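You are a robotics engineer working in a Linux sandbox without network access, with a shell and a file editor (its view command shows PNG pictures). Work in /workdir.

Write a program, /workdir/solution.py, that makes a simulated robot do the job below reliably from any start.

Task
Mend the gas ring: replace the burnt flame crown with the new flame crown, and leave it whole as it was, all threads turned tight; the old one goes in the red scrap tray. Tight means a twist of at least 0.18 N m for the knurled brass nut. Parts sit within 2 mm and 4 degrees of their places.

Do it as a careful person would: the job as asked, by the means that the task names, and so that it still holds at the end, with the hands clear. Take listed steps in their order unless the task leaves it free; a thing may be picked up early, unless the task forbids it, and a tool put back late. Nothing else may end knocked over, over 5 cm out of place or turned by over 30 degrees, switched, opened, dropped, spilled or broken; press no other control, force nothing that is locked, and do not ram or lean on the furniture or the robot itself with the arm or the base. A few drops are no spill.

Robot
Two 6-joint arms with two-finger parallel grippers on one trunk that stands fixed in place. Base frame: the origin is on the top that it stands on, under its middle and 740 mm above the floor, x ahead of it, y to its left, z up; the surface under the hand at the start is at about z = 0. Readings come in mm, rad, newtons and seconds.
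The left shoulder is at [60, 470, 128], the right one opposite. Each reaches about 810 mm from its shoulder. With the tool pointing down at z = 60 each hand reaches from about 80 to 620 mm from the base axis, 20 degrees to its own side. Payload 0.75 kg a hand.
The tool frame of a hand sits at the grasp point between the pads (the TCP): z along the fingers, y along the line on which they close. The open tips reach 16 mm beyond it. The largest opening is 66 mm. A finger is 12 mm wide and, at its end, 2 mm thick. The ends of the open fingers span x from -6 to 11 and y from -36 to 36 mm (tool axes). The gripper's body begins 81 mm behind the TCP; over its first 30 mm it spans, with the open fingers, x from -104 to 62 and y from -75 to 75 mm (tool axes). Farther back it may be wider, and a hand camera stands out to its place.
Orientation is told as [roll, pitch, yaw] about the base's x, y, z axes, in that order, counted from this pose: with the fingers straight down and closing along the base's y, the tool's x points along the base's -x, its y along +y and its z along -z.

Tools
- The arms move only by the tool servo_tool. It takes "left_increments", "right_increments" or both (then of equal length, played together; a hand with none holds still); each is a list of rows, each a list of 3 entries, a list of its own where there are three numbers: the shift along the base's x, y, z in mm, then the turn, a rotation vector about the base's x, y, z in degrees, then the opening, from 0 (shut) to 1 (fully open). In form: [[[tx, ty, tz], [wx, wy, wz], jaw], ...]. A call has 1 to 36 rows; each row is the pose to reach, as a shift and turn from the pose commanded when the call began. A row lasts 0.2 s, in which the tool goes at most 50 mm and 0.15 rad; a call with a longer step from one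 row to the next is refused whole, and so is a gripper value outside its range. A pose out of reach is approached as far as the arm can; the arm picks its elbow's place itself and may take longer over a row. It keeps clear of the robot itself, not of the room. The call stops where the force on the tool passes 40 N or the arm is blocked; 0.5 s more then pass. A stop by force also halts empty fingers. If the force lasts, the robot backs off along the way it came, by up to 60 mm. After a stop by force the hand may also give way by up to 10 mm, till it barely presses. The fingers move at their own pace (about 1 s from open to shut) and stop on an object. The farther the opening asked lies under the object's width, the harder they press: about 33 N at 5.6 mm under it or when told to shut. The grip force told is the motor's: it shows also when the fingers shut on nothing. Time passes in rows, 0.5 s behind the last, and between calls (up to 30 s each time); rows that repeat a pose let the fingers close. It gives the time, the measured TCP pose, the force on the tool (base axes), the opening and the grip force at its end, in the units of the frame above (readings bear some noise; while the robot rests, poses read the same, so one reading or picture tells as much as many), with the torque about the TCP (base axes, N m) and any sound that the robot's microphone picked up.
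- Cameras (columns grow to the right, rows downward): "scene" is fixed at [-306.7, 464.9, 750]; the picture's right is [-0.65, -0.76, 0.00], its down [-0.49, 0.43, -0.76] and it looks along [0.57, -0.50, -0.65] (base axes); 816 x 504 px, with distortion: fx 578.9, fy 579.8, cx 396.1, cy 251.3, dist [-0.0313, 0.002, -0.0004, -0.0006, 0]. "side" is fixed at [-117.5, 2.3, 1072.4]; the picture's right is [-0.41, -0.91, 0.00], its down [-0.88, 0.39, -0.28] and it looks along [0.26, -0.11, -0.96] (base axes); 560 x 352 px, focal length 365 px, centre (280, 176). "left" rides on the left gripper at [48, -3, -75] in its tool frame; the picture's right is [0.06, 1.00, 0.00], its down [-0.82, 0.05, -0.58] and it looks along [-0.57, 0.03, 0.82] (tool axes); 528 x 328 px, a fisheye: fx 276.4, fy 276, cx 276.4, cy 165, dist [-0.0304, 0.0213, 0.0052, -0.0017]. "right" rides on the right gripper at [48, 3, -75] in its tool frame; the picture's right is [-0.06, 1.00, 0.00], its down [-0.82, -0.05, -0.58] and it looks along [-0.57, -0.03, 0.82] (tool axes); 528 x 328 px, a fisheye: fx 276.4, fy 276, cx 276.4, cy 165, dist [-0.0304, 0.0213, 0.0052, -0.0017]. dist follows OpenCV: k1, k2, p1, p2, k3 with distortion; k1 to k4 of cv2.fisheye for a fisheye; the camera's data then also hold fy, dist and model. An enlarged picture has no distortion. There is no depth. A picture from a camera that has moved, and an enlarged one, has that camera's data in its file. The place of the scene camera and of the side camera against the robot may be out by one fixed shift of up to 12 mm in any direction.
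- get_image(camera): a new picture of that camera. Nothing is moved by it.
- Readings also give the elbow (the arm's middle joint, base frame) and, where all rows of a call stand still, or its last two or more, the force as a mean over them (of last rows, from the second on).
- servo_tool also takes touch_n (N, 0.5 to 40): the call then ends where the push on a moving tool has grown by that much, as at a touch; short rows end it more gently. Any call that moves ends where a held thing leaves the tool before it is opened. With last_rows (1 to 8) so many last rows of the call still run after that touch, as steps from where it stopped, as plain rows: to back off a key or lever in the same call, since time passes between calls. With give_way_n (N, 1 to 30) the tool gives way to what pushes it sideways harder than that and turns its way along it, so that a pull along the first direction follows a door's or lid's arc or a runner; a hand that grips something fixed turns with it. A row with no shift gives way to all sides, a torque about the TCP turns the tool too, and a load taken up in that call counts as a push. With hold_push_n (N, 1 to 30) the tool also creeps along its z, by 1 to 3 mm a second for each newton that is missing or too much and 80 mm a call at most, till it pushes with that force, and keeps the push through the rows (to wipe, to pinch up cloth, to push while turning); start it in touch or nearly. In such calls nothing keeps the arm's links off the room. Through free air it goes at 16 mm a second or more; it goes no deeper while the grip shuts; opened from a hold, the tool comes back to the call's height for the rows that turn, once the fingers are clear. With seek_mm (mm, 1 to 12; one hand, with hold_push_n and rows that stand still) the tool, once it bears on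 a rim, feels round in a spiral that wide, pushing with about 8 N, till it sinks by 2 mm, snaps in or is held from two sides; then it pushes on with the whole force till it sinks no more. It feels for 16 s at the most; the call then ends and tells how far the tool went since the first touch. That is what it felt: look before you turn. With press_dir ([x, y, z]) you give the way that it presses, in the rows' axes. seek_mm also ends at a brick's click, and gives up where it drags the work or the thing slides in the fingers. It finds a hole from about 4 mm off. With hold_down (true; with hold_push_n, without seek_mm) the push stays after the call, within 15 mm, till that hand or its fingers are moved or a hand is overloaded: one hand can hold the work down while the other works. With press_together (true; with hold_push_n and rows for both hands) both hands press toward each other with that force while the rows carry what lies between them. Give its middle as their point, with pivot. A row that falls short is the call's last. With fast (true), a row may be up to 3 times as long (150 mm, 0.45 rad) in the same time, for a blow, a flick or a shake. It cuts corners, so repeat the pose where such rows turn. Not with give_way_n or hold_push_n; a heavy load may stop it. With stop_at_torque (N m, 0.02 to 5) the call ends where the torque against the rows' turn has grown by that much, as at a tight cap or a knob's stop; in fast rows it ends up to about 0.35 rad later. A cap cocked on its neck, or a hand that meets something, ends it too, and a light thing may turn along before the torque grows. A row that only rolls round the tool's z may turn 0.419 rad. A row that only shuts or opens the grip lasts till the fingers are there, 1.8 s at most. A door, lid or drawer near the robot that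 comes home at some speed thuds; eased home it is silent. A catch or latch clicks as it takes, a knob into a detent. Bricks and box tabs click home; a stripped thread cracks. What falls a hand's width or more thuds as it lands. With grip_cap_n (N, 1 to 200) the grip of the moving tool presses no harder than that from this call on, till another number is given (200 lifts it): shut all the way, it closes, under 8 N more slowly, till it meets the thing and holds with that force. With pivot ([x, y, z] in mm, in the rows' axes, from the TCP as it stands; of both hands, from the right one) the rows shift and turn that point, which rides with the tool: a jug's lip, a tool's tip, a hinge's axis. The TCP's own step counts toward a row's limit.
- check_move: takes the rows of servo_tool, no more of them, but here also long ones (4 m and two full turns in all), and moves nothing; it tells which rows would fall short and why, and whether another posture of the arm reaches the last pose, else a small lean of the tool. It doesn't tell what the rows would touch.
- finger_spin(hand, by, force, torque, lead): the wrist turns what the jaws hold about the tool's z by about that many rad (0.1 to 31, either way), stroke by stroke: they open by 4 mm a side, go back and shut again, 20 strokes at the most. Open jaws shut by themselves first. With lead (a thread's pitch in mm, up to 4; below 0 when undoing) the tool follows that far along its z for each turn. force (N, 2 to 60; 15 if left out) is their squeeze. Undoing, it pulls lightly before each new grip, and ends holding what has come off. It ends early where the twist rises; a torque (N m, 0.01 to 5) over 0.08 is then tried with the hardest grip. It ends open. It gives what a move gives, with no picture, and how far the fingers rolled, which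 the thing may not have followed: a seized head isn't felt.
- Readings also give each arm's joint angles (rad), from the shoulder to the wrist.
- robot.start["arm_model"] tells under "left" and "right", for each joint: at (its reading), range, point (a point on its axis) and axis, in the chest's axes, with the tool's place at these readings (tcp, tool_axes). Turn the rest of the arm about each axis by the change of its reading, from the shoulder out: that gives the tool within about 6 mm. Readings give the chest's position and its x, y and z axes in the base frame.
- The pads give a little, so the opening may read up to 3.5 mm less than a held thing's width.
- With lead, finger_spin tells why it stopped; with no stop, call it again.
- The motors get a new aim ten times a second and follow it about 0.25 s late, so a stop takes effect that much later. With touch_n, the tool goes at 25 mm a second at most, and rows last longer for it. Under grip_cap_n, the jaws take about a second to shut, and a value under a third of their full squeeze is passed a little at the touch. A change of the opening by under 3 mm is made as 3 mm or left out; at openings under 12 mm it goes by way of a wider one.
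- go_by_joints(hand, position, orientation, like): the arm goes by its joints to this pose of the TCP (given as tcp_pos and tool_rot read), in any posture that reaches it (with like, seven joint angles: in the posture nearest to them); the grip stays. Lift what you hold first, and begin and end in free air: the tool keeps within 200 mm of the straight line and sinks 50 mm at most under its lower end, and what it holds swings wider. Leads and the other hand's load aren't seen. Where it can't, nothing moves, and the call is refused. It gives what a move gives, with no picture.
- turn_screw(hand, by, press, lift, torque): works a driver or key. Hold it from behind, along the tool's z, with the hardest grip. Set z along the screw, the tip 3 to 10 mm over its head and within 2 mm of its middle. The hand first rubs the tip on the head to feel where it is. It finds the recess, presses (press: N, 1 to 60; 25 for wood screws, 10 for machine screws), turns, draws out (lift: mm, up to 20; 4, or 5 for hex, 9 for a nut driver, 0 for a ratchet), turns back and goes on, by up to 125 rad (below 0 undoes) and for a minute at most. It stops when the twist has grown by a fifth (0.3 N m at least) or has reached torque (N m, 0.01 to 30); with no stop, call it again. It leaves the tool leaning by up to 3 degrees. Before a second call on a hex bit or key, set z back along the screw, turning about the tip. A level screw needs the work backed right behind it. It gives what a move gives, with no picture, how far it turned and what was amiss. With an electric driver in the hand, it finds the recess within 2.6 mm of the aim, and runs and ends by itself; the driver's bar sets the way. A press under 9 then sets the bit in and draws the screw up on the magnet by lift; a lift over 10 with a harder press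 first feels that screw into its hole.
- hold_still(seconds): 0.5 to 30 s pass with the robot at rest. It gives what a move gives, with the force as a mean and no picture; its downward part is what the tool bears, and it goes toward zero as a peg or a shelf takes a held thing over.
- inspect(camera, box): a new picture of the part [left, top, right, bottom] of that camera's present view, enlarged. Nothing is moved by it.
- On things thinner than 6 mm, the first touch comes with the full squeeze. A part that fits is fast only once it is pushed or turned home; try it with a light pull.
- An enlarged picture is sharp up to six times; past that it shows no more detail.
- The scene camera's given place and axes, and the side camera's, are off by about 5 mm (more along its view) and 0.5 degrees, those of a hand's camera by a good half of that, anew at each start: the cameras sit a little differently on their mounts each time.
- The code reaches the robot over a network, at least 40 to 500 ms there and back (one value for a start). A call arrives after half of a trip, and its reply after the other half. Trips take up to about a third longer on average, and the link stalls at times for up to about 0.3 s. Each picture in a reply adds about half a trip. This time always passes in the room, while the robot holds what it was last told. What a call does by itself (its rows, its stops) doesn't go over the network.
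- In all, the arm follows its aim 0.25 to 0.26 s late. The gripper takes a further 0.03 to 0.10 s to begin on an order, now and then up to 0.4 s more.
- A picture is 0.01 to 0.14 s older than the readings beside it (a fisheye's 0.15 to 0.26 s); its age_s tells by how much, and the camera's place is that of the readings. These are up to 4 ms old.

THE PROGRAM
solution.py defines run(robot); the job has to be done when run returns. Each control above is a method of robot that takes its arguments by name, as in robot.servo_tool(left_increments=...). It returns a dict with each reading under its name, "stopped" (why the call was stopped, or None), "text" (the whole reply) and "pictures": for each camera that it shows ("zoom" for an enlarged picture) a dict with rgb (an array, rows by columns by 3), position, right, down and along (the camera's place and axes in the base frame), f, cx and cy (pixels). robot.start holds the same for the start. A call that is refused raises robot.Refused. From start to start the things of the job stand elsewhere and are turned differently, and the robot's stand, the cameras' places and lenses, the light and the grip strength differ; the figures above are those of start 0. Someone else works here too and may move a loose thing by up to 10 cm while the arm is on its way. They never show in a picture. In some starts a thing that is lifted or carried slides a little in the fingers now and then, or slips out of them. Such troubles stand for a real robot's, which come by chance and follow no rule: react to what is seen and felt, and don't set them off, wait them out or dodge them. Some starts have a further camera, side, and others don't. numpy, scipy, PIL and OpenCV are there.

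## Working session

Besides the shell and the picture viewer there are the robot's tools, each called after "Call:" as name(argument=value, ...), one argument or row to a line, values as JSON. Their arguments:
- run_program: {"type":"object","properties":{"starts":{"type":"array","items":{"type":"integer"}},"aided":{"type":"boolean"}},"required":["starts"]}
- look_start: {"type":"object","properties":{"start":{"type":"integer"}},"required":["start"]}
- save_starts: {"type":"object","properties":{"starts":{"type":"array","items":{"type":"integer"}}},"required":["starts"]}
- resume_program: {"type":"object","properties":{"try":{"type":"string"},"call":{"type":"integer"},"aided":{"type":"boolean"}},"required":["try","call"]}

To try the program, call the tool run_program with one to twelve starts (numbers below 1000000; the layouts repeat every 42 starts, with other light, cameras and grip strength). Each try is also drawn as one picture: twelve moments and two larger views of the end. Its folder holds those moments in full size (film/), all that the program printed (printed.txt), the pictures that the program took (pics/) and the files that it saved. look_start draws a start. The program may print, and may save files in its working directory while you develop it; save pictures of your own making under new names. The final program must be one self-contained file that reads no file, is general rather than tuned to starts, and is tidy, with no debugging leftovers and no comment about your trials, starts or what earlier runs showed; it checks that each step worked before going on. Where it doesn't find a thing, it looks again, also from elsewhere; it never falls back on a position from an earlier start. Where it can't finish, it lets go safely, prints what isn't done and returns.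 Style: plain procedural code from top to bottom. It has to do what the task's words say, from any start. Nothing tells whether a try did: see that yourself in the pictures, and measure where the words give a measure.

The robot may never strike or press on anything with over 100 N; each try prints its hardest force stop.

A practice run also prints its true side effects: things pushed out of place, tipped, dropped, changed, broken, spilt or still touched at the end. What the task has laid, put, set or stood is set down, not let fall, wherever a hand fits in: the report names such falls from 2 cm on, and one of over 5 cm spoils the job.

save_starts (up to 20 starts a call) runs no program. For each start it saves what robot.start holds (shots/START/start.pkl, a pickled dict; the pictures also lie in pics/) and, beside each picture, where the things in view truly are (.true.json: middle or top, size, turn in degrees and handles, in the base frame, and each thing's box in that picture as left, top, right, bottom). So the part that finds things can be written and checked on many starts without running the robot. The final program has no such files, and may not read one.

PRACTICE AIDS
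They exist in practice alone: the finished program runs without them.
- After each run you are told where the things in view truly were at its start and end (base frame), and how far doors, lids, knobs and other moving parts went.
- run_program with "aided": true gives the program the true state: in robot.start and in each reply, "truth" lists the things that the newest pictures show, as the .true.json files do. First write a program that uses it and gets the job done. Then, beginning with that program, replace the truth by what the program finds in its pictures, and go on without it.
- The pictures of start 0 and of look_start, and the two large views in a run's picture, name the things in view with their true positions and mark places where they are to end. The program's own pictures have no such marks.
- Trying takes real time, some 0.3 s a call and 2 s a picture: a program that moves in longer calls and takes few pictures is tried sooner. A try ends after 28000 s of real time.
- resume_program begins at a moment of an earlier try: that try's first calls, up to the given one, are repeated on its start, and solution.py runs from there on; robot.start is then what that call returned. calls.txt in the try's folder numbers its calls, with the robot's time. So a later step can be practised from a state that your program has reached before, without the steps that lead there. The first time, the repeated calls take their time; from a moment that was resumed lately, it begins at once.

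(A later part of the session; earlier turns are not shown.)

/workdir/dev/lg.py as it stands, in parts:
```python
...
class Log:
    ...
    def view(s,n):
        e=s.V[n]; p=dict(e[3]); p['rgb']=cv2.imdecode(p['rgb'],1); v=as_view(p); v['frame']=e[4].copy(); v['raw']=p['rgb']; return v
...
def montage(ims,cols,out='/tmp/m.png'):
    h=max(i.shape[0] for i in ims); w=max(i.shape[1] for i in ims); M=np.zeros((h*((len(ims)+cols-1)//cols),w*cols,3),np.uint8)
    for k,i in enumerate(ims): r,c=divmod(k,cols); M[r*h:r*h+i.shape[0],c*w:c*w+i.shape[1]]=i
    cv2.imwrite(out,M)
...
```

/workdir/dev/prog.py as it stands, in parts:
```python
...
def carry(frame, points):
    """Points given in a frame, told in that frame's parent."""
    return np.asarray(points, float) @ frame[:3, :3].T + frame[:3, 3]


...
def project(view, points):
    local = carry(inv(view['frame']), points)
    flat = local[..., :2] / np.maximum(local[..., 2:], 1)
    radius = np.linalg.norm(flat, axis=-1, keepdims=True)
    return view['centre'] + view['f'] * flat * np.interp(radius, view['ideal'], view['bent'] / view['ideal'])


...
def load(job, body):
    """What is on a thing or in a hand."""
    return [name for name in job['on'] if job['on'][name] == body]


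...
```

Call:
run_program(
  starts=[8,0],
  aided=true,
)

```text
start 8: the program ran to its end; ended at 646 s after 608 calls; force stops 0; side effects: none; picture: runs/029_start8/film.png
truly, at the start (base frame, mm): cast iron gas ring middle [218.0, -65.0, 41.0], turned -44.0 degrees; new flame crown middle [324.0, 211.0, 7.0], turned 53.0 degrees; enamel burner cap middle [189.0, -37.0, 65.0], turned -44.0 degrees; pan support middle [189.0, -37.0, 75.0], turned -44.0 degrees; knurled brass nut middle [189.0, -37.0, 76.0], turned -44.0 degrees; burnt flame crown middle [189.0, -37.0, 53.0], turned -44.0 degrees; scrap top [292.0, -403.0, 4.0], turned -85.0 degrees; leaflet middle [569.0, -122.0, 133.0], turned -99.0 degrees; red scrap tray middle [292.0, -403.0, 13.0], turned -85.0 degrees
truly, at the end (base frame, mm): cast iron gas ring middle [215.0, -82.0, 41.0], turned -40.0 degrees; new flame crown middle [324.0, 211.0, 7.0], turned 53.0 degrees; enamel burner cap middle [184.0, -55.0, 65.0], turned -41.0 degrees; pan support middle [65.0, -219.0, 19.0], turned -44.0 degrees; knurled brass nut middle [184.0, -56.0, 76.0], turned -32.0 degrees; burnt flame crown middle [184.0, -55.0, 53.0], turned -41.0 degrees; scrap top [292.0, -403.0, 4.0], turned -85.0 degrees; short mould end middle [360.0, 582.0, 35.0], turned 0.0 degrees; draining block middle [360.0, 610.0, 10.0], turned -90.0 degrees; red scrap tray middle [292.0, -403.0, 13.0], turned -85.0 degrees; short mould end middle [360.0, 638.0, 35.0], turned 0.0 degrees; leaflet middle [569.0, -122.0, 133.0], turned -99.0 degrees
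Bringing the nut to the table: the nut is not on its stud.
Bringing the nut to the table: the nut does not come off.
Bringing the nut to the table: the nut does not come off.
Bringing the nut to the table: the nut does not come off.
Bringing the nut to the table: the nut does not come off.
Bringing the nut to the table: the nut does not come off.
True False
the nut does not come off
the nut does not come off
turned ([184.0, -55.0], [69.0, 82.0], -31.0, 0) 0
the nut does not come off
the nut does not come off
turned ([184.0, -55.0], [69.0, 82.0], -31.0, 0) 0
([184.0, -56.0], [69.0, 82.0], -32.0, 0)
calls 608 cpu 28

start 0: the program ran to its end; ended at 478 s after 423 calls; force stops 0; side effects: none; picture: runs/029_start0/film.png
truly, at the start (base frame, mm): cast iron gas ring middle [268.0, -57.0, 41.0], turned -117.0 degrees; new flame crown middle [196.0, 329.0, 7.0], turned 173.0 degrees; enamel burner cap middle [287.0, -21.0, 65.0], turned -117.0 degrees; pan support middle [287.0, -21.0, 75.0], turned -117.0 degrees; knurled brass nut middle [287.0, -21.0, 76.0], turned -117.0 degrees; burnt flame crown middle [287.0, -21.0, 53.0], turned -117.0 degrees; scrap top [304.0, -487.0, 4.0], turned -72.0 degrees; leaflet middle [534.0, -191.0, 133.0], turned -88.0 degrees; red scrap tray middle [304.0, -487.0, 13.0], turned -72.0 degrees
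truly, at the end (base frame, mm): 
True True
turned ([308.0, -215.0], [-5.0, 31.0], 135.0, 90) 93
turned ([304.0, -209.0], [-4.0, 33.0], 91.0, 127) 0
the hand did not get to its place
([304.0, -209.0], [-4.0, 33.0], 91.0, 127)
calls 423 cpu 29
```

```bash
cd /workdir; grep -n "" runs/029_start8/trace.txt | sed -n '/unscrew/,/does not come off/p' | cut -c1-210 | cut -d: -f2- | head -90
```

```text
  61   unscrew  right
  62    settle [  83.  -188.1  135. ] 5 calls 1 left [0.3  0.8  2.16 0.28 0.04 0.17] F [ 0.2  0.7 -2.9]
  63    settle [183.7 -28.1 135. ] 5 calls 0 left [ 0.67 -2.43 -0.84  0.42 -2.37  0.36] F [-2.4 -4.2 -0.9]
  63    observe  right nut 110
  65       fit +base q 0.88 n 1067 at [183.68 -31.06  70.01] yaw -47.5 moved [ 0.55 -1.    0.01  0.16  0.09  0.03]
  65       trim [-0.88 -0.75  1.99]
  65       fit nut q 0.65 n 113 at [183.92 -31.21  70.41] yaw -47.5 moved [ 0.14  0.04  1.41  1.54 -0.62 -0.02]
  65       fit nut q 0.69 n 108 at [183.83 -31.29  70.36] yaw -47.4 moved [ 0.05 -0.04 -0.05  0.    0.    0.04]
  65       part nut [ 0.07  0.01 70.36] tilt 0.0 yaw 0.0 True ([189.0, -37.0], [69.0, 82.0], -44.0, 0)
  67    settle [184.4 -29.4 135. ] 5 calls 1 left [-1.43  0.24 -0.62  0.39 -0.71 -0.25] F [1.2 5.  0.2]
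  67    observe  right nut 30
  69       fit +base q 0.88 n 1061 at [183.91 -31.02  69.8 ] yaw -47.4 moved [ 0.13  0.22 -0.2   0.11 -0.05  0.02]
  69       trim [-0.68 -0.73  2.12]
  69       fit nut q 0.52 n 112 at [183.86 -30.99  70.9 ] yaw -47.0 moved [-0.04  0.2   0.54  2.02 -0.46  0.38]
  69       fit +nut q 0.72 n 128 at [183.74 -31.88  76.22] yaw -45.9 moved [-0.16 -0.69  5.86  9.98 -2.43  1.06]
  69       fit +nut q 0.78 n 116 at [183.77 -31.79  75.76] yaw -47.4 moved [-0.13 -1.29  5.4   9.22 -2.23 -0.35]
  69       fit +nut q 0.69 n 112 at [183.81 -31.35  73.25] yaw -46.8 moved [-0.79 -1.56  5.89  5.68 -2.45  0.49]
  69       fit +nut q 0.66 n 113 at [183.88 -31.55  74.17] yaw -46.4 moved [-0.02 -0.35  0.81  6.74 -3.05  0.86]
  69       part nut [ 0.41 -0.49 75.76] tilt 9.5 yaw 0.0 False ([189.0, -37.0], [69.0, 82.0], -44.0, 0)
  70    settle [184.1 -30.9 125. ] 2 calls 1 left [ 0.15  1.9  -0.42  0.06 -0.22 -0.16] F [2.  6.1 0.4]
  74    jaw 38 -> 38.1 0.0 shift [ 0.8  -0.2   0.   -0.04 -0.32 -0.37]
  76    settle [183.8 -31.8 111.8] 2 calls 2 left [-0.13  0.01  0.35  0.1  -0.3  -0.13] F [ 1.4  3.7 -0.2]
  77    observe  right nut
  79       fit +base q 0.93 n 717 at [183.85 -32.31  70.23] yaw -47.5 moved [ 0.01 -1.16  0.23 -0.22 -0.13 -0.07]
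  79       trim [-0.91 -0.55  1.94]
  79       fit nut q 0.56 n 127 at [183.45 -29.84  72.51] yaw -47.8 moved [-0.24  2.94 -3.25 -3.24  1.18 -0.09]
  79       part nut [-1.92  1.32 72.51] tilt 6.1 yaw -0.3 False ([189.0, -37.0], [69.0, 82.0], -44.0, 0)
  79   TROUBLE the nut is not on its stud
  79  back_off 
  80   jaw 76.1 -> 66.1 0.2 shift [0. 0. 0. 0. 0. 0.]
  82   jaw 66 -> 66.1 0.0 shift [0. 0. 0. 0. 0. 0.]
  83   jaw 48.1 -> 47.9 0.0 shift [ 0.5   0.1   0.2   0.03 -0.12 -0.29]
  85   jaw 66 -> 66.1 0.1 shift [-0.4  -0.1   1.6   0.28  0.07 -0.  ]
  85  bring  nut table
  85   reach_round  right nut 0
  87    choose_roll  right nut 0 [,]
  87    = choose_roll 0
  90    settle [183.9 -28.6 135. ] 5 calls 2 left [-0.24 -0.69  0.11  0.11 -0.41 -0.05] F [ 1.9  3.8 -0.6]
  90    observe  right nut 110
  92       fit +base q 0.90 n 956 at [183.41 -30.57  70.11] yaw -47.5 moved [-0.36  1.57  0.11  0.3   0.1   0.06]
  92       trim [-1.04 -0.72  2.2 ]
  92       fit nut q 0.72 n 119 at [183.38 -31.27  74.43] yaw -47.4 moved [ 0.18 -2.66  1.92  3.04 -1.22  0.11]
  92       part nut [ 0.17 -0.34 74.43] tilt 9.3 yaw 0.0 False ([189.0, -37.0], [69.0, 82.0], -44.0, 0)
  92    choose_roll  right nut 0 [,]
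  92    = choose_roll 0
  93    settle [183.7 -30.4 135. ] 5 calls 0 left [-0.34 -0.06 -0.06  0.23  0.08 -0.32] F [2.3 4.7 0.1]
  93    observe  right nut 30
  95       fit +base q 0.90 n 938 at [183.66 -31.09  69.77] yaw -47.4 moved [ 0.14 -0.18 -0.23 -0.07  0.08  0.05]
  95       trim [-0.8  -0.78  2.11]
  95       fit nut q 0.68 n 126 at [183.65 -31.6   75.26] yaw -47.0 moved [ 0.04 -0.23  0.82  1.49 -1.09  0.19]
  95       part nut [ 0.37 -0.47 75.26] tilt 11.0 yaw 0.4 False ([189.0, -37.0], [69.0, 82.0], -44.0, 0)
  97    settle [183.8 -30.9 118.6] 2 calls 2 left [ 0.31  0.14 -2.66 -0.6   0.43 -0.37] F [1.  2.5 0.2]
  97    observe  right nut
  99       fit +base q 0.90 n 928 at [183.81 -31.04  70.26] yaw -47.4 moved [ 0.06 -0.02  0.26  0.03  0.03  0.01]
  99       trim [-1.06 -0.81  2.13]
  99       fit nut q 0.80 n 131 at [183.75 -31.71  74.79] yaw -46.7 moved [ 0.02 -0.06 -0.47  1.54 -0.56  0.14]
  99       part nut [ 0.43 -0.5  74.79] tilt 12.7 yaw 0.7 False ([189.0, -37.0], [69.0, 82.0], -44.0, 0)
 105    settle [183.9 -31.1 106.1] 1 calls 6 left [-0.74  0.16 -0.41  0.01  0.42 -0.09] F [ 0.4  1.  -1.9]
 108    settle [183.9 -31.1  92.1] 0.7 calls 2 left [ 0.06  0.56 -1.21 -0.37  0.12  0.13] F [-0.6  0.6  1.3]
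 108    observe  right nut
 110       fit +base q 0.85 n 745 at [184.02 -30.81  70.07] yaw -47.5 moved [ 0.19  0.25  0.07 -0.02  0.06 -0.1 ]
 110       trim [-1.13 -0.87  2.1 ]
 110       fit nut q 0.66 n 147 at [184.1  -31.17  72.25] yaw -46.7 moved [ 0.13  0.29 -2.53  0.4  -0.09  0.08]
 110       part nut [ 0.3  -0.2  72.25] tilt 13.1 yaw 0.8 False ([189.0, -37.0], [69.0, 82.0], -44.0, 0)
 118    settle [184.2 -30.6  89.6] 0.7 calls 8 left [ 0.2   0.26 -0.09  0.12 -0.32  0.01] F [ 0.   0.4 -0.9]
 119    jaw 0 -> 24.8 33.3 shift [ 0.1   0.5   0.4   0.24 -0.01  0.  ]
 119   lift  right nut
 121       TRUE ring ([217.0, -67.0], [0.0, 81.0], -44.0, 0)
 121       TRUE cap ([188.0, -40.0], [60.0, 69.0], -43.0, 0)
 121       TRUE nut ([188.0, -39.0], [69.0, 82.0], -36.0, 0)
 121       TRUE old crown ([188.0, -40.0], [46.0, 60.0], -43.0, 0)
 122       TRUE ring ([217.0, -69.0], [0.0, 81.0], -43.0, 0)
 122       TRUE cap ([188.0, -42.0], [60.0, 69.0], -42.0, 0)
 122       TRUE nut ([188.0, -41.0], [69.0, 82.0], -35.0, 0)
 122       TRUE old crown ([188.0, -42.0], [46.0, 60.0], -42.0, 0)
 122    sink  right [184.1 -30.4  90.1] 99
 126        TRUE ring ([217.0, -68.0], [0.0, 81.0], -43.0, 0)
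 126        TRUE cap ([188.0, -41.0], [60.0, 69.0], -42.0, 0)
 126        TRUE old crown ([188.0, -41.0], [46.0, 60.0], -42.0, 0)
 127        TRUE nut ([188.0, -40.0], [69.0, 82.0], -35.0, 0)
 128        TRUE ring ([218.0, -67.0], [0.0, 81.0], -43.0, 0)
 128        TRUE cap ([188.0, -40.0], [60.0, 69.0], -42.0, 0)
 128        TRUE old crown ([188.0, -40.0], [46.0, 60.0], -42.0, 0)
 130    = sink 0.80
 130   TROUBLE the nut does not come off
```

View /workdir/runs/029_start0/film.png

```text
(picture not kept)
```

```bash
cd /workdir; export OPENBLAS_NUM_THREADS=1; cat dev/lg.py; python3 dev/lg.py 1.0 2 029_start8:65,69,99,110; tail -22 runs/029_start0/trace.txt | cut -c1-200
```

```text
import sys,pickle; sys.path.insert(0,'/workdir/dev')
from prog import *
import prog
np.set_printoptions(precision=2,suppress=True,linewidth=200)
class Log:
    def __init__(s,run):
        s.L=pickle.load(open(run+'/log.pkl','rb')); s.V={e[1]:e for e in s.L if e[0]=='view'}; s.F=[e for e in s.L if e[0]=='fit']
    def view(s,n):
        e=s.V[n]; p=dict(e[3]); p['rgb']=cv2.imdecode(p['rgb'],1); v=as_view(p); v['frame']=e[4].copy(); v['raw']=p['rgb']; return v
    def shape(s,w,state,n):
        if w[0]=='+': return whole_shape(state,w[1:])
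        if w=='fingers': e=s.V[n]; return finger_shape(e[7][e[2]][1])
        return SHAPE[w]
    def others(s,f): return [(finger_shape(w) if o=='fingers' else SHAPE[o],fr) for o,fr,w in f[6]]
    def job(s,n):
        j=dict(s.V[n][5]); j['reading']=([s.L[0][2]]+[e[4] for e in s.L if e[0]=='call' and e[1]<=n and 'left_tcp_pos' in e[4]])[-1]; return j
    def draw(s,n,scale=1.5,only=None):
        v=s.view(n); im=cv2.resize(np.clip(255*(v['raw']/255.)**0.7,0,255).astype(np.uint8)[...,::-1],None,fx=scale,fy=scale,interpolation=cv2.INTER_CUBIC).copy()
        best={}
        for f in s.F:
            if n in f[3] and (f[2] not in best or f[5][1]>=best[f[2]][5][1]): best[f[2]]=f
        t=str(n)
        for k,(w,f) in enumerate(best.items()):
            if only and w not in only: continue
            others=s.others(f)
            pts,nrm,paint=outline(v,s.shape(w,f[7],n),f[5][0],others,5)
            for p in project(v,carry(f[5][0],pts)): cv2.circle(im,tuple(int(x) for x in np.rint(((p+.5)*scale-.5)*8)),7,[(0,255,255),(255,0,255),(0,255,0),(0,0,255)][k%4],-1,cv2.LINE_AA,3)
            t+=' %s %.2f'%(w,f[5][1])
        cv2.putText(im,t,(4,16),0,0.5,(255,255,255),1,cv2.LINE_AA)
        return im
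def montage(ims,cols,out='/tmp/m.png'):
    h=max(i.shape[0] for i in ims); w=max(i.shape[1] for i in ims); M=np.zeros((h*((len(ims)+cols-1)//cols),w*cols,3),np.uint8)
    for k,i in enumerate(ims): r,c=divmod(k,cols); M[r*h:r*h+i.shape[0],c*w:c*w+i.shape[1]]=i
    cv2.imwrite(out,M)
if __name__=='__main__':
    # lg.py scale cols run:n,n,n run:n ...
    ims=[]
    for a in sys.argv[3:]:
        r,ns=a.split(':'); g=Log('runs/'+r)
        ims+=[g.draw(int(n),float(sys.argv[1])) for n in ns.split(',')]
    montage(ims,int(sys.argv[2]))
 394      fit +nut q 0.48 n 56 at [ 303.4  -200.49   11.14] yaw -144.7 moved [-0.42  0.15 -1.61 -5.48  7.77  0.13]
 394      fit +nut q 0.72 n 58 at [ 299.07 -201.2    -0.73] yaw 47.1 moved [  1.06   3.36 -11.73  -1.01   1.49   0.41]
 394      fit +nut q 0.63 n 76 at [ 298.68 -202.3     8.08] yaw 46.5 moved [  1.67   4.26 -13.92  13.61 -11.84  -0.02]
 394      fit +nut q 0.57 n 88 at [ 298.3  -203.49   11.  ] yaw 46.5 moved [  5.3    6.07 -11.    13.86 -13.2   -0.14]
 394      fit +nut q 0.25 n 75 at [ 293.86 -209.63   31.35] yaw 46.2 moved [-1.14 -0.07 -1.65  4.27 -4.02 -0.43]
 394      fit +nut q 0.32 n 68 at [ 291.24 -213.88   29.6 ] yaw 46.6 moved [ 2.23 -0.32 -3.4  -1.63 -0.08 -0.09]
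 394      fit +nut q 0.22 n 79 at [ 291.41 -213.38   42.47] yaw 46.1 moved [-1.6   0.18 -1.53  2.99 -4.58 -0.58]
 394      fit +nut q 0.25 n 71 at [ 288.23 -218.39   41.86] yaw 45.7 moved [ 4.23 -1.83 -2.14 -0.42 -0.32 -0.93]
 394      fit +nut q 0.12 n 12 at [ 230.67 -154.58   56.91] yaw 46.6 moved [ 0.66  3.98  1.91 -1.38  1.37 -0.08]
 394      fit +nut q 0.23 n 75 at [ 288.7  -217.8    54.01] yaw 47.0 moved [-3.3  -1.25 -0.99  0.43  4.51  0.25]
 394      fit +nut q 0.08 n 10 at [ 236.9  -163.13   67.35] yaw 46.8 moved [6.9  3.43 1.35 1.14 4.49 0.05]
 394      fit +nut q 0.17 n 81 at [ 276.13 -222.23   64.93] yaw 46.7 moved [ 0.12  0.33 -1.07 -4.96  8.13 -0.14]
 394      fit +nut q 0.10 n 9 at [ 238.66 -170.43   78.81] yaw 46.5 moved [ 7.66  5.13  1.81  0.4  -0.48 -0.19]
 394      fit +nut q 0.15 n 87 at [ 272.97 -225.26   76.81] yaw 46.5 moved [-0.04  0.3  -0.19 -3.03  3.93 -0.15]
 394    observe  right nut
 396       fit +nut q 0.75 n 58 at [ 301.43 -198.67   -7.78] yaw 46.5 moved [ 0.23 -0.01 -7.78  1.39  0.07 -0.17]
 396       trim [-0.01 -2.92  2.04]
 396  bring  nut base
 396   reach_round  right nut 0
 398    choose_roll  right nut 0 [,]
 398    = choose_roll 15
 423   TROUBLE the hand did not get to its place
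```

View /tmp/m.png

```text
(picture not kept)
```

```bash
cd /workdir; export OPENBLAS_NUM_THREADS=1; python3 dev/steps.py runs/029_start0 right 390 408 | cut -c1-200; cat dev/tobs.py; cat dev/ed.py
```

```text
390 0.7 3 cmd [  0.3  -3.6   0.9   2.9   5.6   0.1] mov [  0.1   0.1   0.2   0.0   0.0   0.0] F [ -2.0  -3.0  -1.0] 65.9
391 0.8 3 cmd [  0.2  -3.7   0.7   2.9   5.6   0.1] mov [  0.0   0.1   0.0  -0.0  -0.1  -0.1] F [ -0.6  -1.5  -0.3] 65.9
392 0.7 3 cmd [  0.2  -3.8   0.7   2.9   5.6   0.2] mov [  0.1   0.1   0.1   0.0   0.0   0.0] F [ -1.1  -1.1  -0.4] 65.9
399 2.1 6 cmd [ 22.5  49.5 -38.4   3.3   6.4  18.6] mov [  0.4   0.5  -1.3  -0.1   0.1   0.1] F [ -0.7  -1.7  -0.9] 65.9
400 0.8 6 cmd [ 22.1  49.0 -37.1   3.4   6.3  18.5] mov [ -1.0   2.7  -1.7  -0.2   0.2   0.4] F [ -1.7  -3.1  -1.4] 65.9
401 0.7 6 cmd [ 23.1  46.3 -35.4   3.7   6.2  18.1] mov [  0.2   2.4  -0.2   0.4  -0.2   0.3] F [ -1.0  -2.1  -1.4] 65.9
402 0.8 6 cmd [ 22.9  43.9 -35.2   3.3   6.3  17.8] mov [ -0.4   1.2  -1.9  -0.3   0.2   0.2] F [ -2.2  -2.2  -1.2] 65.9
403 0.7 6 cmd [ 23.3  42.7 -33.3   3.6   6.1  17.6] mov [ -0.4   2.3  -1.8  -0.2   0.1   0.4] F [ -2.2  -2.2  -0.2] 65.9
404 0.8 6 cmd [ 23.7  40.4 -31.5   3.8   6.1  17.2] mov [ -0.1   1.7  -0.1   0.2  -0.0   0.2] F [ -2.2  -2.5  -1.1] 65.9
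405 0.7 6 cmd [ 23.8  38.7 -31.4   3.5   6.1  17.0] mov [ -0.3   2.7  -2.0  -0.2   0.1   0.4] F [ -1.5  -1.5  -1.4] 65.9
406 0.8 6 cmd [ 24.1  36.0 -29.4   3.8   6.1  16.6] mov [ -0.4   1.8   0.1   0.2  -0.1   0.2] F [ -2.0  -3.2  -1.0] 65.9
407 0.7 6 cmd [ 24.5  34.2 -29.5   3.5   6.2  16.4] mov [ -0.6   1.5  -1.6  -0.2   0.1   0.3] F [ -2.2  -3.8  -2.3] 65.9
408 0.8 6 cmd [ 25.1  32.7 -27.9   3.7   6.1  16.1] mov [  0.1   1.7  -0.8   0.2  -0.0   0.2] F [ -1.9  -2.2  -0.6] 65.9
# replay every logged observe() with the present code
import sys,time,collections,copy; sys.path.insert(0,'/workdir/dev')
from lg import *
out=collections.defaultdict(list); rec=[]
_fit=prog.fit
def fit2(views,shape,*a,**k):
    r=_fit(views,shape,*a,**k); w=[n for n,s in SHAPE.items() if s is shape]; rec.append((w[0] if w else '+',r)); return r
prog.fit=fit2
_trim=prog.trim_arm
def trim2(*a): rec.append(('trim',None)); return _trim(*a)
prog.trim_arm=trim2
only=[a for a in sys.argv[1:] if not a.startswith('runs')]
for run in [a for a in sys.argv[1:] if a.startswith('runs')]:
    g=Log(run); step=''
    for e in g.L:
        if e[0]!='enter': continue
        if e[2]=='bring': step=' '.join(e[3][1:])
        if e[2]=='spot_on' and 'old' in step: break
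        if e[2]!='observe' or (only and not any(o in step for o in only)): continue
        n=e[1]+1
        if n+1 not in g.V: continue
        job=copy.deepcopy(g.job(n)); job.setdefault('lost',set()); vs=[g.view(n),g.view(n+1)]; prog.take_view=lambda *a: vs.pop(0)
        a=e[3][1:]; rec.clear(); t=time.time()
        try: prog.observe(job,*a[:2],*[max(int(x),30) for x in a[2:]])
        except RuntimeError as x: print(run,n,x)
        ph='a'; fits={}
        for w,r in rec:
            if w=='trim': ph='b'
            else: fits.setdefault((ph,w),[]).append(r[1:])
        for (ph,w),v in fits.items():
            out[(step,'body' if w=='+' else 'held' if ph=='a' else 'part',w if w!='+' else a[1])].append(max(v)+(run[-2:].strip('t'),n+1,len(v)))
for k,v in out.items():
    v=sorted(v); print('%-15s %-4s %-9s'%k,len(v),'wide',sum(x[4]>3 for x in v),' '.join('%.2f/%d(%s:%d)'%x[:4] for x in v[:3]),'med %.2f'%v[len(v)//2][0])
class Ed:
    def __init__(s,p): s.p=p; s.s=open(p).read()
    def swap(e,name,new):
        s=e.s; i=s.index('\ndef '+name+'(')+1
        import re
        m=re.search(r'\n\n+(?=[^\s])',s[i:]); j=i+m.start() if m else len(s)
        e.s=s[:i]+new.strip('\n')+s[j:] if new else s[:i]+s[j:].lstrip('\n')
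        if not e.s.endswith('\n'): e.s+='\n'
    def rep(e,a,b,n=1):
        assert e.s.count(a)>=1,('missing',a)
        assert n==0 or e.s.count(a)==n,('count',e.s.count(a),a)
        e.s=e.s.replace(a,b)
    def save(e): open(e.p,'w').write(e.s)
```

```bash
cd /workdir; export OPENBLAS_NUM_THREADS=1; python3 - <<'EOF'
import pickle
L=pickle.load(open('runs/029_start0/log.pkl','rb'))
print(L[0][2]['arm_model']['right']['range'])
for e in L:
    if e[0]=='call' and e[2]=='servo_tool' and e[1] in list(range(352,380))+[392,399,423]:
        r=e[4]; print(e[1], r['right_tcp_pos'], r['right_tool_rot'], r['right_joint angles'], [l[:160] for l in r['text'].split('\n') if not l.startswith(('left_','right_','chest','time'))])
EOF
grep -v "  fit " runs/029_start0/trace.txt | awk '$1>=335 && $1<=394' | cut -c1-170
```

```text
[[-3.05433, 3.05433], [-1.81514, 1.22173], [0.0, 0.0], [0.03491, 3.10669], [-3.05433, 3.05433], [-1.8326, 2.19911], [-3.05433, 3.05433]]
352 [321.6, -214.2, 31.6] [0.051, -0.778, 0.735] [0.754, 0.017, 0.0, 2.559, 2.967, 0.216, -2.958] ["right joints allow a turn about the tool's z of: [5.934, 0.0]"]
353 [322.5, -213.3, 31.5] [0.05, -0.785, 0.733] [0.754, 0.021, 0.0, 2.559, 2.974, 0.227, -2.965] ["right joints allow a turn about the tool's z of: [6.109, 0.0]"]
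354 [321.3, -213.4, 31.7] [0.047, -0.78, 0.745] [0.754, 0.019, 0.0, 2.557, 2.955, 0.218, -2.955] ["right joints allow a turn about the tool's z of: [5.934, -0.175]"]
355 [320.3, -215.6, 29.2] [0.047, -0.764, 0.738] [0.754, 0.019, 0.0, 2.557, 2.96, 0.201, -2.955] ["right joints allow a turn about the tool's z of: [5.934, -0.175]"]
356 [315.2, -218.5, 55.8] [0.045, -0.743, 0.733] [0.764, -0.098, 0.0, 2.539, 2.641, 0.051, -2.618] ["right joints allow a turn about the tool's z of: [5.76, -0.873]"]
357 [319.2, -213.8, 63.1] [0.035, -0.762, 0.758] [0.763, -0.105, 0.0, 2.524, 2.475, 0.051, -2.473] ["right joints allow a turn about the tool's z of: [5.585, -1.047]"]
358 [319.7, -213.2, 63.6] [0.035, -0.762, 0.756] [0.763, -0.105, 0.0, 2.52, 2.478, 0.047, -2.473] ["right joints allow a turn about the tool's z of: [5.76, -0.873]"]
359 [320.4, -213.9, 67.2] [0.035, -0.766, 0.747] [0.764, -0.115, 0.0, 2.519, 2.436, 0.035, -2.424] ["right hand out of reach, approached as far as the arm can: row 1 (row 1: the arm can't take that pose from this posture; short by 17.0 mm and 0.0 rad)", "right joints allow a turn about the tool's z of: [5.76, -1.047]"]
360 [321.1, -214.8, 70.8] [0.031, -0.771, 0.749] [0.763, -0.127, 0.0, 2.517, 2.32, 0.028, -2.309] ["right hand out of reach, approached as far as the arm can: row 1 (row 1: the arm can't take that pose from this posture; short by 16.0 mm and 0.0 rad)", "right joints allow a turn about the tool's z of: [5.585, -1.396]"]
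361 [321.4, -214.9, 73.2] [0.032, -0.777, 0.746] [0.763, -0.134, 0.0, 2.517, 2.295, 0.026, -2.283] ["right hand out of reach, approached as far as the arm can: row 1 (row 1: the arm can't take that pose from this posture; short by 22.0 mm and 0.0 rad)", "right joints allow a turn about the tool's z of: [5.934, -1.571]"]
362 [321.7, -215.3, 74.8] [0.032, -0.781, 0.742] [0.763, -0.14, 0.0, 2.517, 2.29, 0.021, -2.274] ["right hand out of reach, approached as far as the arm can: row 1 (row 1: the arm can't take that pose from this posture; short by 22.0 mm and 0.0 rad)", "right joints allow a turn about the tool's z of: [5.934, -1.571]"]
363 [321.4, -215.1, 75.4] [0.031, -0.78, 0.74] [0.764, -0.143, 0.0, 2.517, 2.285, 0.019, -2.269] ["right hand out of reach, approached as far as the arm can: row 1 (row 1: the arm can't take that pose from this posture; short by 23.0 mm and 0.017 rad)", "right joints allow a turn about the tool's z of: [5.934, -2.094]"]
364 [321.3, -215.1, 76.2] [0.031, -0.78, 0.738] [0.766, -0.145, 0.0, 2.517, 2.279, 0.016, -2.26] ["right hand out of reach, approached as far as the arm can: row 1 (row 1: the arm can't take that pose from this posture; short by 21.0 mm and 0.017 rad)", "right joints allow a turn about the tool's z of: [5.934, -2.443]"]
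365 [321.0, -214.9, 77.2] [0.03, -0.782, 0.74] [0.768, -0.148, 0.0, 2.517, 2.262, 0.012, -2.243] ["right hand out of reach, approached as far as the arm can: row 1 (row 1: the arm can't take that pose from this posture; short by 20.0 mm and 0.017 rad)", "right joints allow a turn about the tool's z of: [5.934, -2.443]"]
366 [321.1, -214.7, 78.8] [0.03, -0.785, 0.738] [0.771, -0.154, 0.0, 2.515, 2.238, 0.009, -2.215] ["right hand out of reach, approached as far as the arm can: row 1 (row 1: the arm can't take that pose from this posture; short by 21.0 mm and 0.017 rad)", "right joints allow a turn about the tool's z of: [5.934, -2.618]"]
367 [321.2, -214.5, 79.2] [0.028, -0.785, 0.744] [0.771, -0.154, 0.0, 2.515, 2.238, 0.009, -2.218] ["right hand out of reach, approached as far as the arm can: row 1 (row 1: the arm can't take that pose from this posture; short by 20.0 mm and 0.017 rad)", "right joints allow a turn about the tool's z of: [5.934, -2.443]"]
368 [318.8, -212.2, 143.9] [-0.023, -0.764, 0.794] [0.798, -0.314, 0.0, 2.386, 3.06, -0.307, -3.063] ["right joints allow a turn about the tool's z of: [0.0, 0.0]"]
369 [318.9, -212.1, 144.2] [-0.023, -0.764, 0.794] [0.798, -0.314, 0.0, 2.384, 3.06, -0.309, -3.063] ['right hand out of reach, approached as far as the arm can: row 1 (row 1: joint 4, 6 at its end (1 is at the shoulder); short by 8.0 mm and 0.105 rad)', "right joints allow a turn about the tool's z of: [6.109, 0.0]"]
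370 [304.0, -228.6, 159.6] [-0.04, -0.501, 0.782] [0.812, -0.316, 0.0, 2.215, 3.06, -0.744, -3.056] ['right hand out of reach, approached as far as the arm can: row 4 (row 4: joint 4, 6 at its end (1 is at the shoulder); short by 9.0 mm and 0.105 rad)', "right joints allow a turn about the tool's z of: [6.109, 0.0]"]
371 [293.9, -238.8, 165.7] [-0.052, -0.309, 0.778] [0.819, -0.265, 0.0, 2.098, 3.063, -1.005, -3.061] ['right hand out of reach, approached as far as the arm can: row 3 (row 3: joint 4, 6 at its end (1 is at the shoulder); short by 8.0 mm and 0.122 rad)', "right joints allow a turn about the tool's z of: [6.109, 0.0]"]
372 [289.4, -244.1, 167.8] [-0.061, -0.215, 0.773] [0.822, -0.234, 0.0, 2.044, 3.063, -1.124, -3.061] ['right hand out of reach, approached as far as the arm can: row 2 (row 2: joint 4, 6 at its end (1 is at the shoulder); short by 8.0 mm and 0.122 rad)', "right joints allow a turn about the tool's z of: [6.109, 0.0]"]
373 [285.6, -247.0, 170.2] [-0.065, -0.157, 0.771] [0.826, -0.215, 0.0, 2.011, 3.063, -1.196, -3.06] ['right hand out of reach, approached as far as the arm can: row 2 (row 2: joint 4, 6 at its end (1 is at the shoulder); short by 5.0 mm and 0.105 rad)', "right joints allow a turn about the tool's z of: [6.109, 0.0]"]
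374 [283.5, -247.8, 171.5] [-0.068, -0.12, 0.772] [0.829, -0.201, 0.0, 1.988, 3.063, -1.239, -3.06] ['right hand out of reach, approached as far as the arm can: row 1 (row 1: joint 4, 6 at its end (1 is at the shoulder); short by 2.0 mm and 0.07 rad)', "right joints allow a turn about the tool's z of: [6.109, 0.0]"]
375 [282.7, -249.0, 171.4] [-0.07, -0.1, 0.77] [0.831, -0.19, 0.0, 1.977, 3.063, -1.262, -3.06] ['right hand out of reach, approached as far as the arm can: row 1 (row 1: joint 4, 6 at its end (1 is at the shoulder); short by 3.0 mm and 0.052 rad)', "right joints allow a turn about the tool's z of: [6.109, 0.0]"]
376 [282.6, -249.0, 171.5] [-0.07, -0.096, 0.77] [0.831, -0.188, 0.0, 1.976, 3.063, -1.265, -3.06] ['right hand out of reach, approached as far as the arm can: row 1 (row 1: joint 4, 6 at its end (1 is at the shoulder); short by 3.0 mm and 0.07 rad)', "right joints allow a turn about the tool's z of: [6.109, 0.0]"]
377 [282.5, -249.0, 171.7] [-0.07, -0.092, 0.77] [0.831, -0.187, 0.0, 1.972, 3.063, -1.271, -3.06] ['right hand out of reach, approached as far as the arm can: row 1 (row 1: joint 4, 6 at its end (1 is at the shoulder); short by 3.0 mm and 0.07 rad)', "right joints allow a turn about the tool's z of: [6.109, 0.0]"]
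378 [281.8, -249.4, 171.8] [-0.07, -0.089, 0.77] [0.831, -0.187, 0.0, 1.972, 3.063, -1.274, -3.06] ['right hand out of reach, approached as far as the arm can: row 1 (row 1: joint 4, 6 at its end (1 is at the shoulder); short by 4.0 mm and 0.07 rad)', "right joints allow a turn about the tool's z of: [6.109, 0.0]"]
379 [281.8, -249.3, 172.1] [-0.07, -0.085, 0.77] [0.831, -0.187, 0.0, 1.969, 3.063, -1.278, -3.058] ['right hand out of reach, approached as far as the arm can: row 1 (row 1: joint 4, 6 at its end (1 is at the shoulder); short by 3.0 mm and 0.052 rad)', "right joints allow a turn about the tool's z of: [6.109, 0.0]"]
392 [280.0, -250.6, 173.4] [-0.072, -0.054, 0.771] [0.833, -0.173, 0.0, 1.951, 3.065, -1.316, -3.063] ['right hand out of reach, approached as far as the arm can: row 1 (row 1: joint 4, 6 at its end (1 is at the shoulder); short by 4.0 mm and 0.105 rad)', "right joints allow a turn about the tool's z of: [6.109, 0.0]"]
399 [280.4, -250.1, 172.1] [-0.072, -0.052, 0.773] [0.833, -0.169, 0.0, 1.95, 3.065, -1.316, -3.063] ['right hand out of reach, approached as far as the arm can: row 1 (row 1: joint 4, 6 at its end (1 is at the shoulder); short by 15.0 mm and 0.087 rad)', "right joints allow a turn about the tool's z of: [6.109, 0.0]"]
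423 [274.9, -211.3, 150.4] [-0.072, -0.046, 0.866] [0.922, -0.066, 0.0, 1.915, 3.063, -1.255, -3.061] ['right hand out of reach, approached as far as the arm can: row 1 (row 1: joint 4, 6 at its end (1 is at the shoulder); short by 8.0 mm and 0.07 rad)', "right joints allow a turn about the tool's z of: [6.109, 0.0]"]
 338      TRUE nut ([322.0, -203.0], [122.0, 158.0], 88.0, 131)
 339      TRUE nut ([324.0, -211.0], [53.0, 89.0], 85.0, 131)
 340      TRUE nut ([324.0, -213.0], [49.0, 85.0], 85.0, 131)
 341      TRUE nut ([324.0, -213.0], [49.0, 85.0], 85.0, 130)
 342      TRUE nut ([323.0, -215.0], [44.0, 80.0], 85.0, 130)
 343      TRUE nut ([322.0, -216.0], [41.0, 77.0], 85.0, 129)
 344      TRUE nut ([306.0, -215.0], [14.0, 52.0], 90.0, 126)
 344   settle [ 322.3 -217.4   39.9] 5 calls 6 left [ 0.58 -0.22 -1.13 -0.38  0.37 -0.08] F [0.5 0.2 0.5]
 344   sink  right [ 322.3 -217.4   23.9] 99
 345       TRUE nut ([305.0, -214.0], [12.0, 49.0], 90.0, 126)
 346       TRUE nut ([304.0, -214.0], [9.0, 47.0], 90.0, 126)
 347       TRUE nut ([304.0, -213.0], [6.0, 43.0], 91.0, 126)
 348       TRUE nut ([304.0, -212.0], [2.0, 40.0], 91.0, 126)
 349       TRUE nut ([303.0, -212.0], [1.0, 38.0], 91.0, 126)
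 350       TRUE nut ([304.0, -211.0], [-2.0, 35.0], 91.0, 126)
 351       TRUE nut ([303.0, -212.0], [-4.0, 33.0], 91.0, 126)
 352       TRUE nut ([305.0, -210.0], [-4.0, 33.0], 91.0, 127)
 353       TRUE nut ([305.0, -209.0], [-4.0, 33.0], 90.0, 127)
 353   = sink -1.37
 353   let_go  right nut table
 354       TRUE nut ([304.0, -209.0], [-4.0, 33.0], 91.0, 127)
 355    jaw 39.5 -> 39.9 0.1 shift [-1.   -2.2  -2.5  -0.62  0.67 -0.43]
 357    settle [ 320.3 -215.6   55.2] 4 calls 2 left [ 1.1  -1.8   1.1   0.45  0.24 -0.68] F [ 0.4 -0.8 -0.6]
 358    jaw 66 -> 65.9 0.0 shift [ 0.5   0.6   0.5   0.   -0.   -0.11]
 358   spot_near  nut
 368    settle [ 319.7 -213.2  135. ] 5 calls 10 left [ 0.9  -1.    0.08  1.63  1.77  0.07] F [ 0.4 -1.3 -3.2]
 392    settle [ 280.1 -254.5  165. ] 5 calls 23 left [ 0.11 -3.9   0.58  2.91  5.65  0.2 ] F [-1.1 -1.1 -0.4]
 392    observe  right
 394    observe  right nut
```

```bash
cd /workdir; export OPENBLAS_NUM_THREADS=1; cat > /tmp/picks.py <<'EOF'
import sys,re
for run in sys.argv[1:]:
    on=False; step=''
    for l in open(run+'/trace.txt'):
        w=l.split()
        if len(w)<2: continue
        if w[1]=='bring': step=' '.join(w[2:])
        if w[1]=='trim': last=l[l.index('[')+1:].split()[0]; 
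        if w[1]=='reach_round': on=step.endswith('base') and 'support' not in step; t=[last+'|']; head=' '.join(w[2:]); F=[]
        if on and w[1]=='trim': t.append(last)
        if on and w[1]=='settle' and ' 0.7 calls' in l:
            a=re.findall(r'\[([^\]]*)\]',l); F.append(a[1].split()[2]+'/'+a[2].split()[2])
        if on and w[1] in('jaw','TROUBLE'): print(run[5:],head,' '.join(t),' err/F',' '.join(F),w[1]); on=False
EOF
python3 /tmp/picks.py runs/02[2369]_*
```

```text
Traceback (most recent call last):
  File "/tmp/picks.py", line 9, in <module>
    if w[1]=='reach_round': on=step.endswith('base') and 'support' not in step; t=[last+'|']; head=' '.join(w[2:]); F=[]
                                                                                   ^^^^
NameError: name 'last' is not defined. Did you mean: 'list'?
```

```bash
cd /workdir; export OPENBLAS_NUM_THREADS=1; cat > /tmp/nutz.py <<'EOF'
import sys,re,numpy as np
for run in sys.argv[1:]:
    E=[];T=[];Q=[];prev=[]
    for l in open(run+'/trace.txt'):
        w=l.split()
        if len(w)<3: continue
        if w[1]=='trim': prev=[]
        if w[1]=='fit' and 'nut' in w[2]: prev.append(l)
        if w[1]=='part' and w[2]=='nut' and prev:
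            a=re.findall(r'\[([^\]]*)\]',l)
            if len(a)<3: continue
            E.append(float(a[0].split()[2])-float(a[2].split(',')[0]))
            m=[float(x) for x in re.findall(r'\[([^\]]*)\]',prev[0])[1].split()]; T.append(np.hypot(m[3],m[4])); Q.append(float(prev[-1].split()[4]))
    if E: print(run[5:],len(E),'z err min %.1f med %.1f max %.1f'%(min(E),np.median(E),max(E)),'free tilt max %.1f'%max(T),'q min %.2f med %.2f'%(min(Q),np.median(Q)))
EOF
python3 /tmp/nutz.py runs/01[89]_* runs/02[0-9]_*
```

```text
022_start1 12 z err min -1.1 med -0.4 max 0.7 free tilt max 2.2 q min 0.43 med 0.52
022_start14 11 z err min -1.0 med 0.4 max 0.9 free tilt max 2.2 q min 0.37 med 0.49
022_start19 28 z err min -0.6 med 0.4 max 1.0 free tilt max 2.1 q min 0.50 med 0.62
022_start2 13 z err min -1.1 med -0.4 max 0.7 free tilt max 1.7 q min 0.40 med 0.55
022_start20 11 z err min -0.6 med 0.7 max 1.4 free tilt max 2.0 q min 0.50 med 0.54
022_start8 16 z err min -1.2 med -0.7 max 1.0 free tilt max 2.5 q min 0.47 med 0.57
023_start1 33 z err min -1.2 med 0.2 max 1.2 free tilt max 2.2 q min 0.44 med 0.60
023_start14 28 z err min -0.2 med 0.5 max 1.0 free tilt max 2.0 q min 0.36 med 0.62
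023_start20 29 z err min -0.8 med 0.5 max 1.3 free tilt max 2.1 q min 0.39 med 0.60
023_start26 18 z err min -0.7 med 0.4 max 0.8 free tilt max 1.8 q min 0.49 med 0.60Traceback (most recent call last):
  File "/tmp/nutz.py", line 4, in <module>
    for l in open(run+'/trace.txt'):
             ~~~~^^^^^^^^^^^^^^^^^^
FileNotFoundError: [Errno 2] No such file or directory: 'runs/024_start26/trace.txt'
```

```bash
cd /workdir; export OPENBLAS_NUM_THREADS=1; sed -i "s/on=False; step=''/on=False; step=''; last='0'/" /tmp/picks.py; python3 /tmp/picks.py runs/02[2369]_*; python3 /tmp/nutz.py runs/02[6-9]_*
```

```text
022_start19 left new crown 20 -1.14| -0.83 -2.39 -2.14  err/F -1.25/1.7 0.9/4.9 jaw
022_start19 right cap 0 -0.23| -1.16 -1.2 -1.56  err/F 0.3/1.5 0.46/0.2 jaw
022_start19 right nut 0 -0.7| -0.72 -0.86 -1.23  err/F -0.14/1. 0.23/1. jaw
023_start1 right new crown 0 -1.49| -8.51 -8.61 -9.16 -9.28  err/F 1.36/3.1 1.28/2.6 jaw
023_start1 right cap 0 -5.86| -3.48 -2.83 -3.64 -2.65  err/F -0.56/1.3 0.05/-1.2 jaw
023_start1 right nut 0 -6.18| -2.97 -3.03 -3.72 -3.2  err/F -1.28/2.2 -0./-1. jaw
023_start14 left new crown 0 1.15| 1.71 1.52 0.43 0.45  err/F 0.17/1.9 0.15/1.9 jaw
023_start14 left cap 0 1.81| 0.55 0.75 0.61 0.39  err/F -0.41/-0.7 -0.19/-0.7 jaw
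023_start14 left nut 0 1.32| 0.11 0.65 0.09 -0.33  err/F 0.11/-1.7 1.13/0. jaw
023_start20 left new crown 0 0.87| 2.78 1.58 0.93 1.72  err/F 0.77/0.9 1.08/-1.9 jaw
023_start20 left cap 0 2.89| -0.22 -0.49 0.07 0.16  err/F 0.83/1.7 0.34/-0.9 jaw
023_start20 left nut 0 2.69| 0.3 0.08 0.95 0.23  err/F 1.35/2.8 0.67/-0.3 jaw
023_start26 left new crown 0 -4.37| 2.11 2.08  err/F  TROUBLE
023_start26 left new crown 0 2.87| 2.36 2.34 0.88 0.56  err/F 0.92/1.6 1.24/1.6 jaw
023_start26 left cap 0 2.02| 2.19 2.15 1.77 2.13  err/F 0.93/-1.2 0.47/-1.1 jaw
023_start26 left nut 0 1.98|  err/F  TROUBLE
023_start26 left nut 0 -15.55|  err/F  TROUBLE
023_start26 left nut 0 -20.28|  err/F  TROUBLE
023_start26 left nut 0 -23.34|  err/F  TROUBLE
023_start26 left nut 0 -22.95|  err/F  TROUBLE
023_start26 left nut 0 -23.69|  err/F  TROUBLE
026_start26 left nut 0 0| -0.31 -0.02 1.05 0.43  err/F 1.05/2. 1.17/-0.8 jaw
029_start0 right nut 0 -0.01|  err/F  TROUBLE
026_start26 17 z err min -0.5 med 0.2 max 0.9 free tilt max 1.9 q min 0.36 med 0.58
027_start0 15 z err min -0.6 med 0.1 max 1.3 free tilt max 1.8 q min 0.56 med 0.66
027_start8 17 z err min -0.7 med 0.4 max 1.0 free tilt max 2.7 q min 0.49 med 0.60
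028_start0 12 z err min -0.1 med 0.4 max 0.7 free tilt max 1.8 q min 0.61 med 0.66
028_start8 11 z err min -0.4 med 0.2 max 3.8 free tilt max 3.2 q min 0.56 med 0.67
029_start0 12 z err min -0.6 med -0.0 max 0.7 free tilt max 1.8 q min 0.54 med 0.66
029_start8 48 z err min -0.7 med 2.9 max 7.5 free tilt max 6.1 q min 0.52 med 0.67
```

```bash
cd /workdir; export OPENBLAS_NUM_THREADS=1; cat > /tmp/nutm.py <<'EOF'
import sys; sys.path.insert(0,'/workdir/dev')
from lg import *
ims=[]
for run in ['022_start19','022_start2','022_start8','023_start1','023_start14','023_start20','023_start26','029_start0']:
    g=Log('runs/'+run)
    F=[f for f in g.F if f[2] in('nut','+nut') and f[5][1]>0.4 and len(f[3])==2]
    F=list({f[3][1]:f for f in F}.values())
    for k in np.linspace(0,len(F)-1,9).astype(int):
        f=F[k]; v=g.view(f[3][1]); c=project(v,carry(f[5][0],[(0,0,7)]))[0]; s=v['f'][0]*19/np.linalg.norm(v['frame'][:3,3]-f[5][0][:3,3])
        im=cv2.resize(cv2.getRectSubPix(v['raw'],(int(2*s),int(2*s)),tuple(map(float,c))),(140,140),interpolation=cv2.INTER_AREA)[...,::-1]
        ims.append(im)
montage(ims,9)
EOF
python3 /tmp/nutm.py
```

```text
(no output)
```

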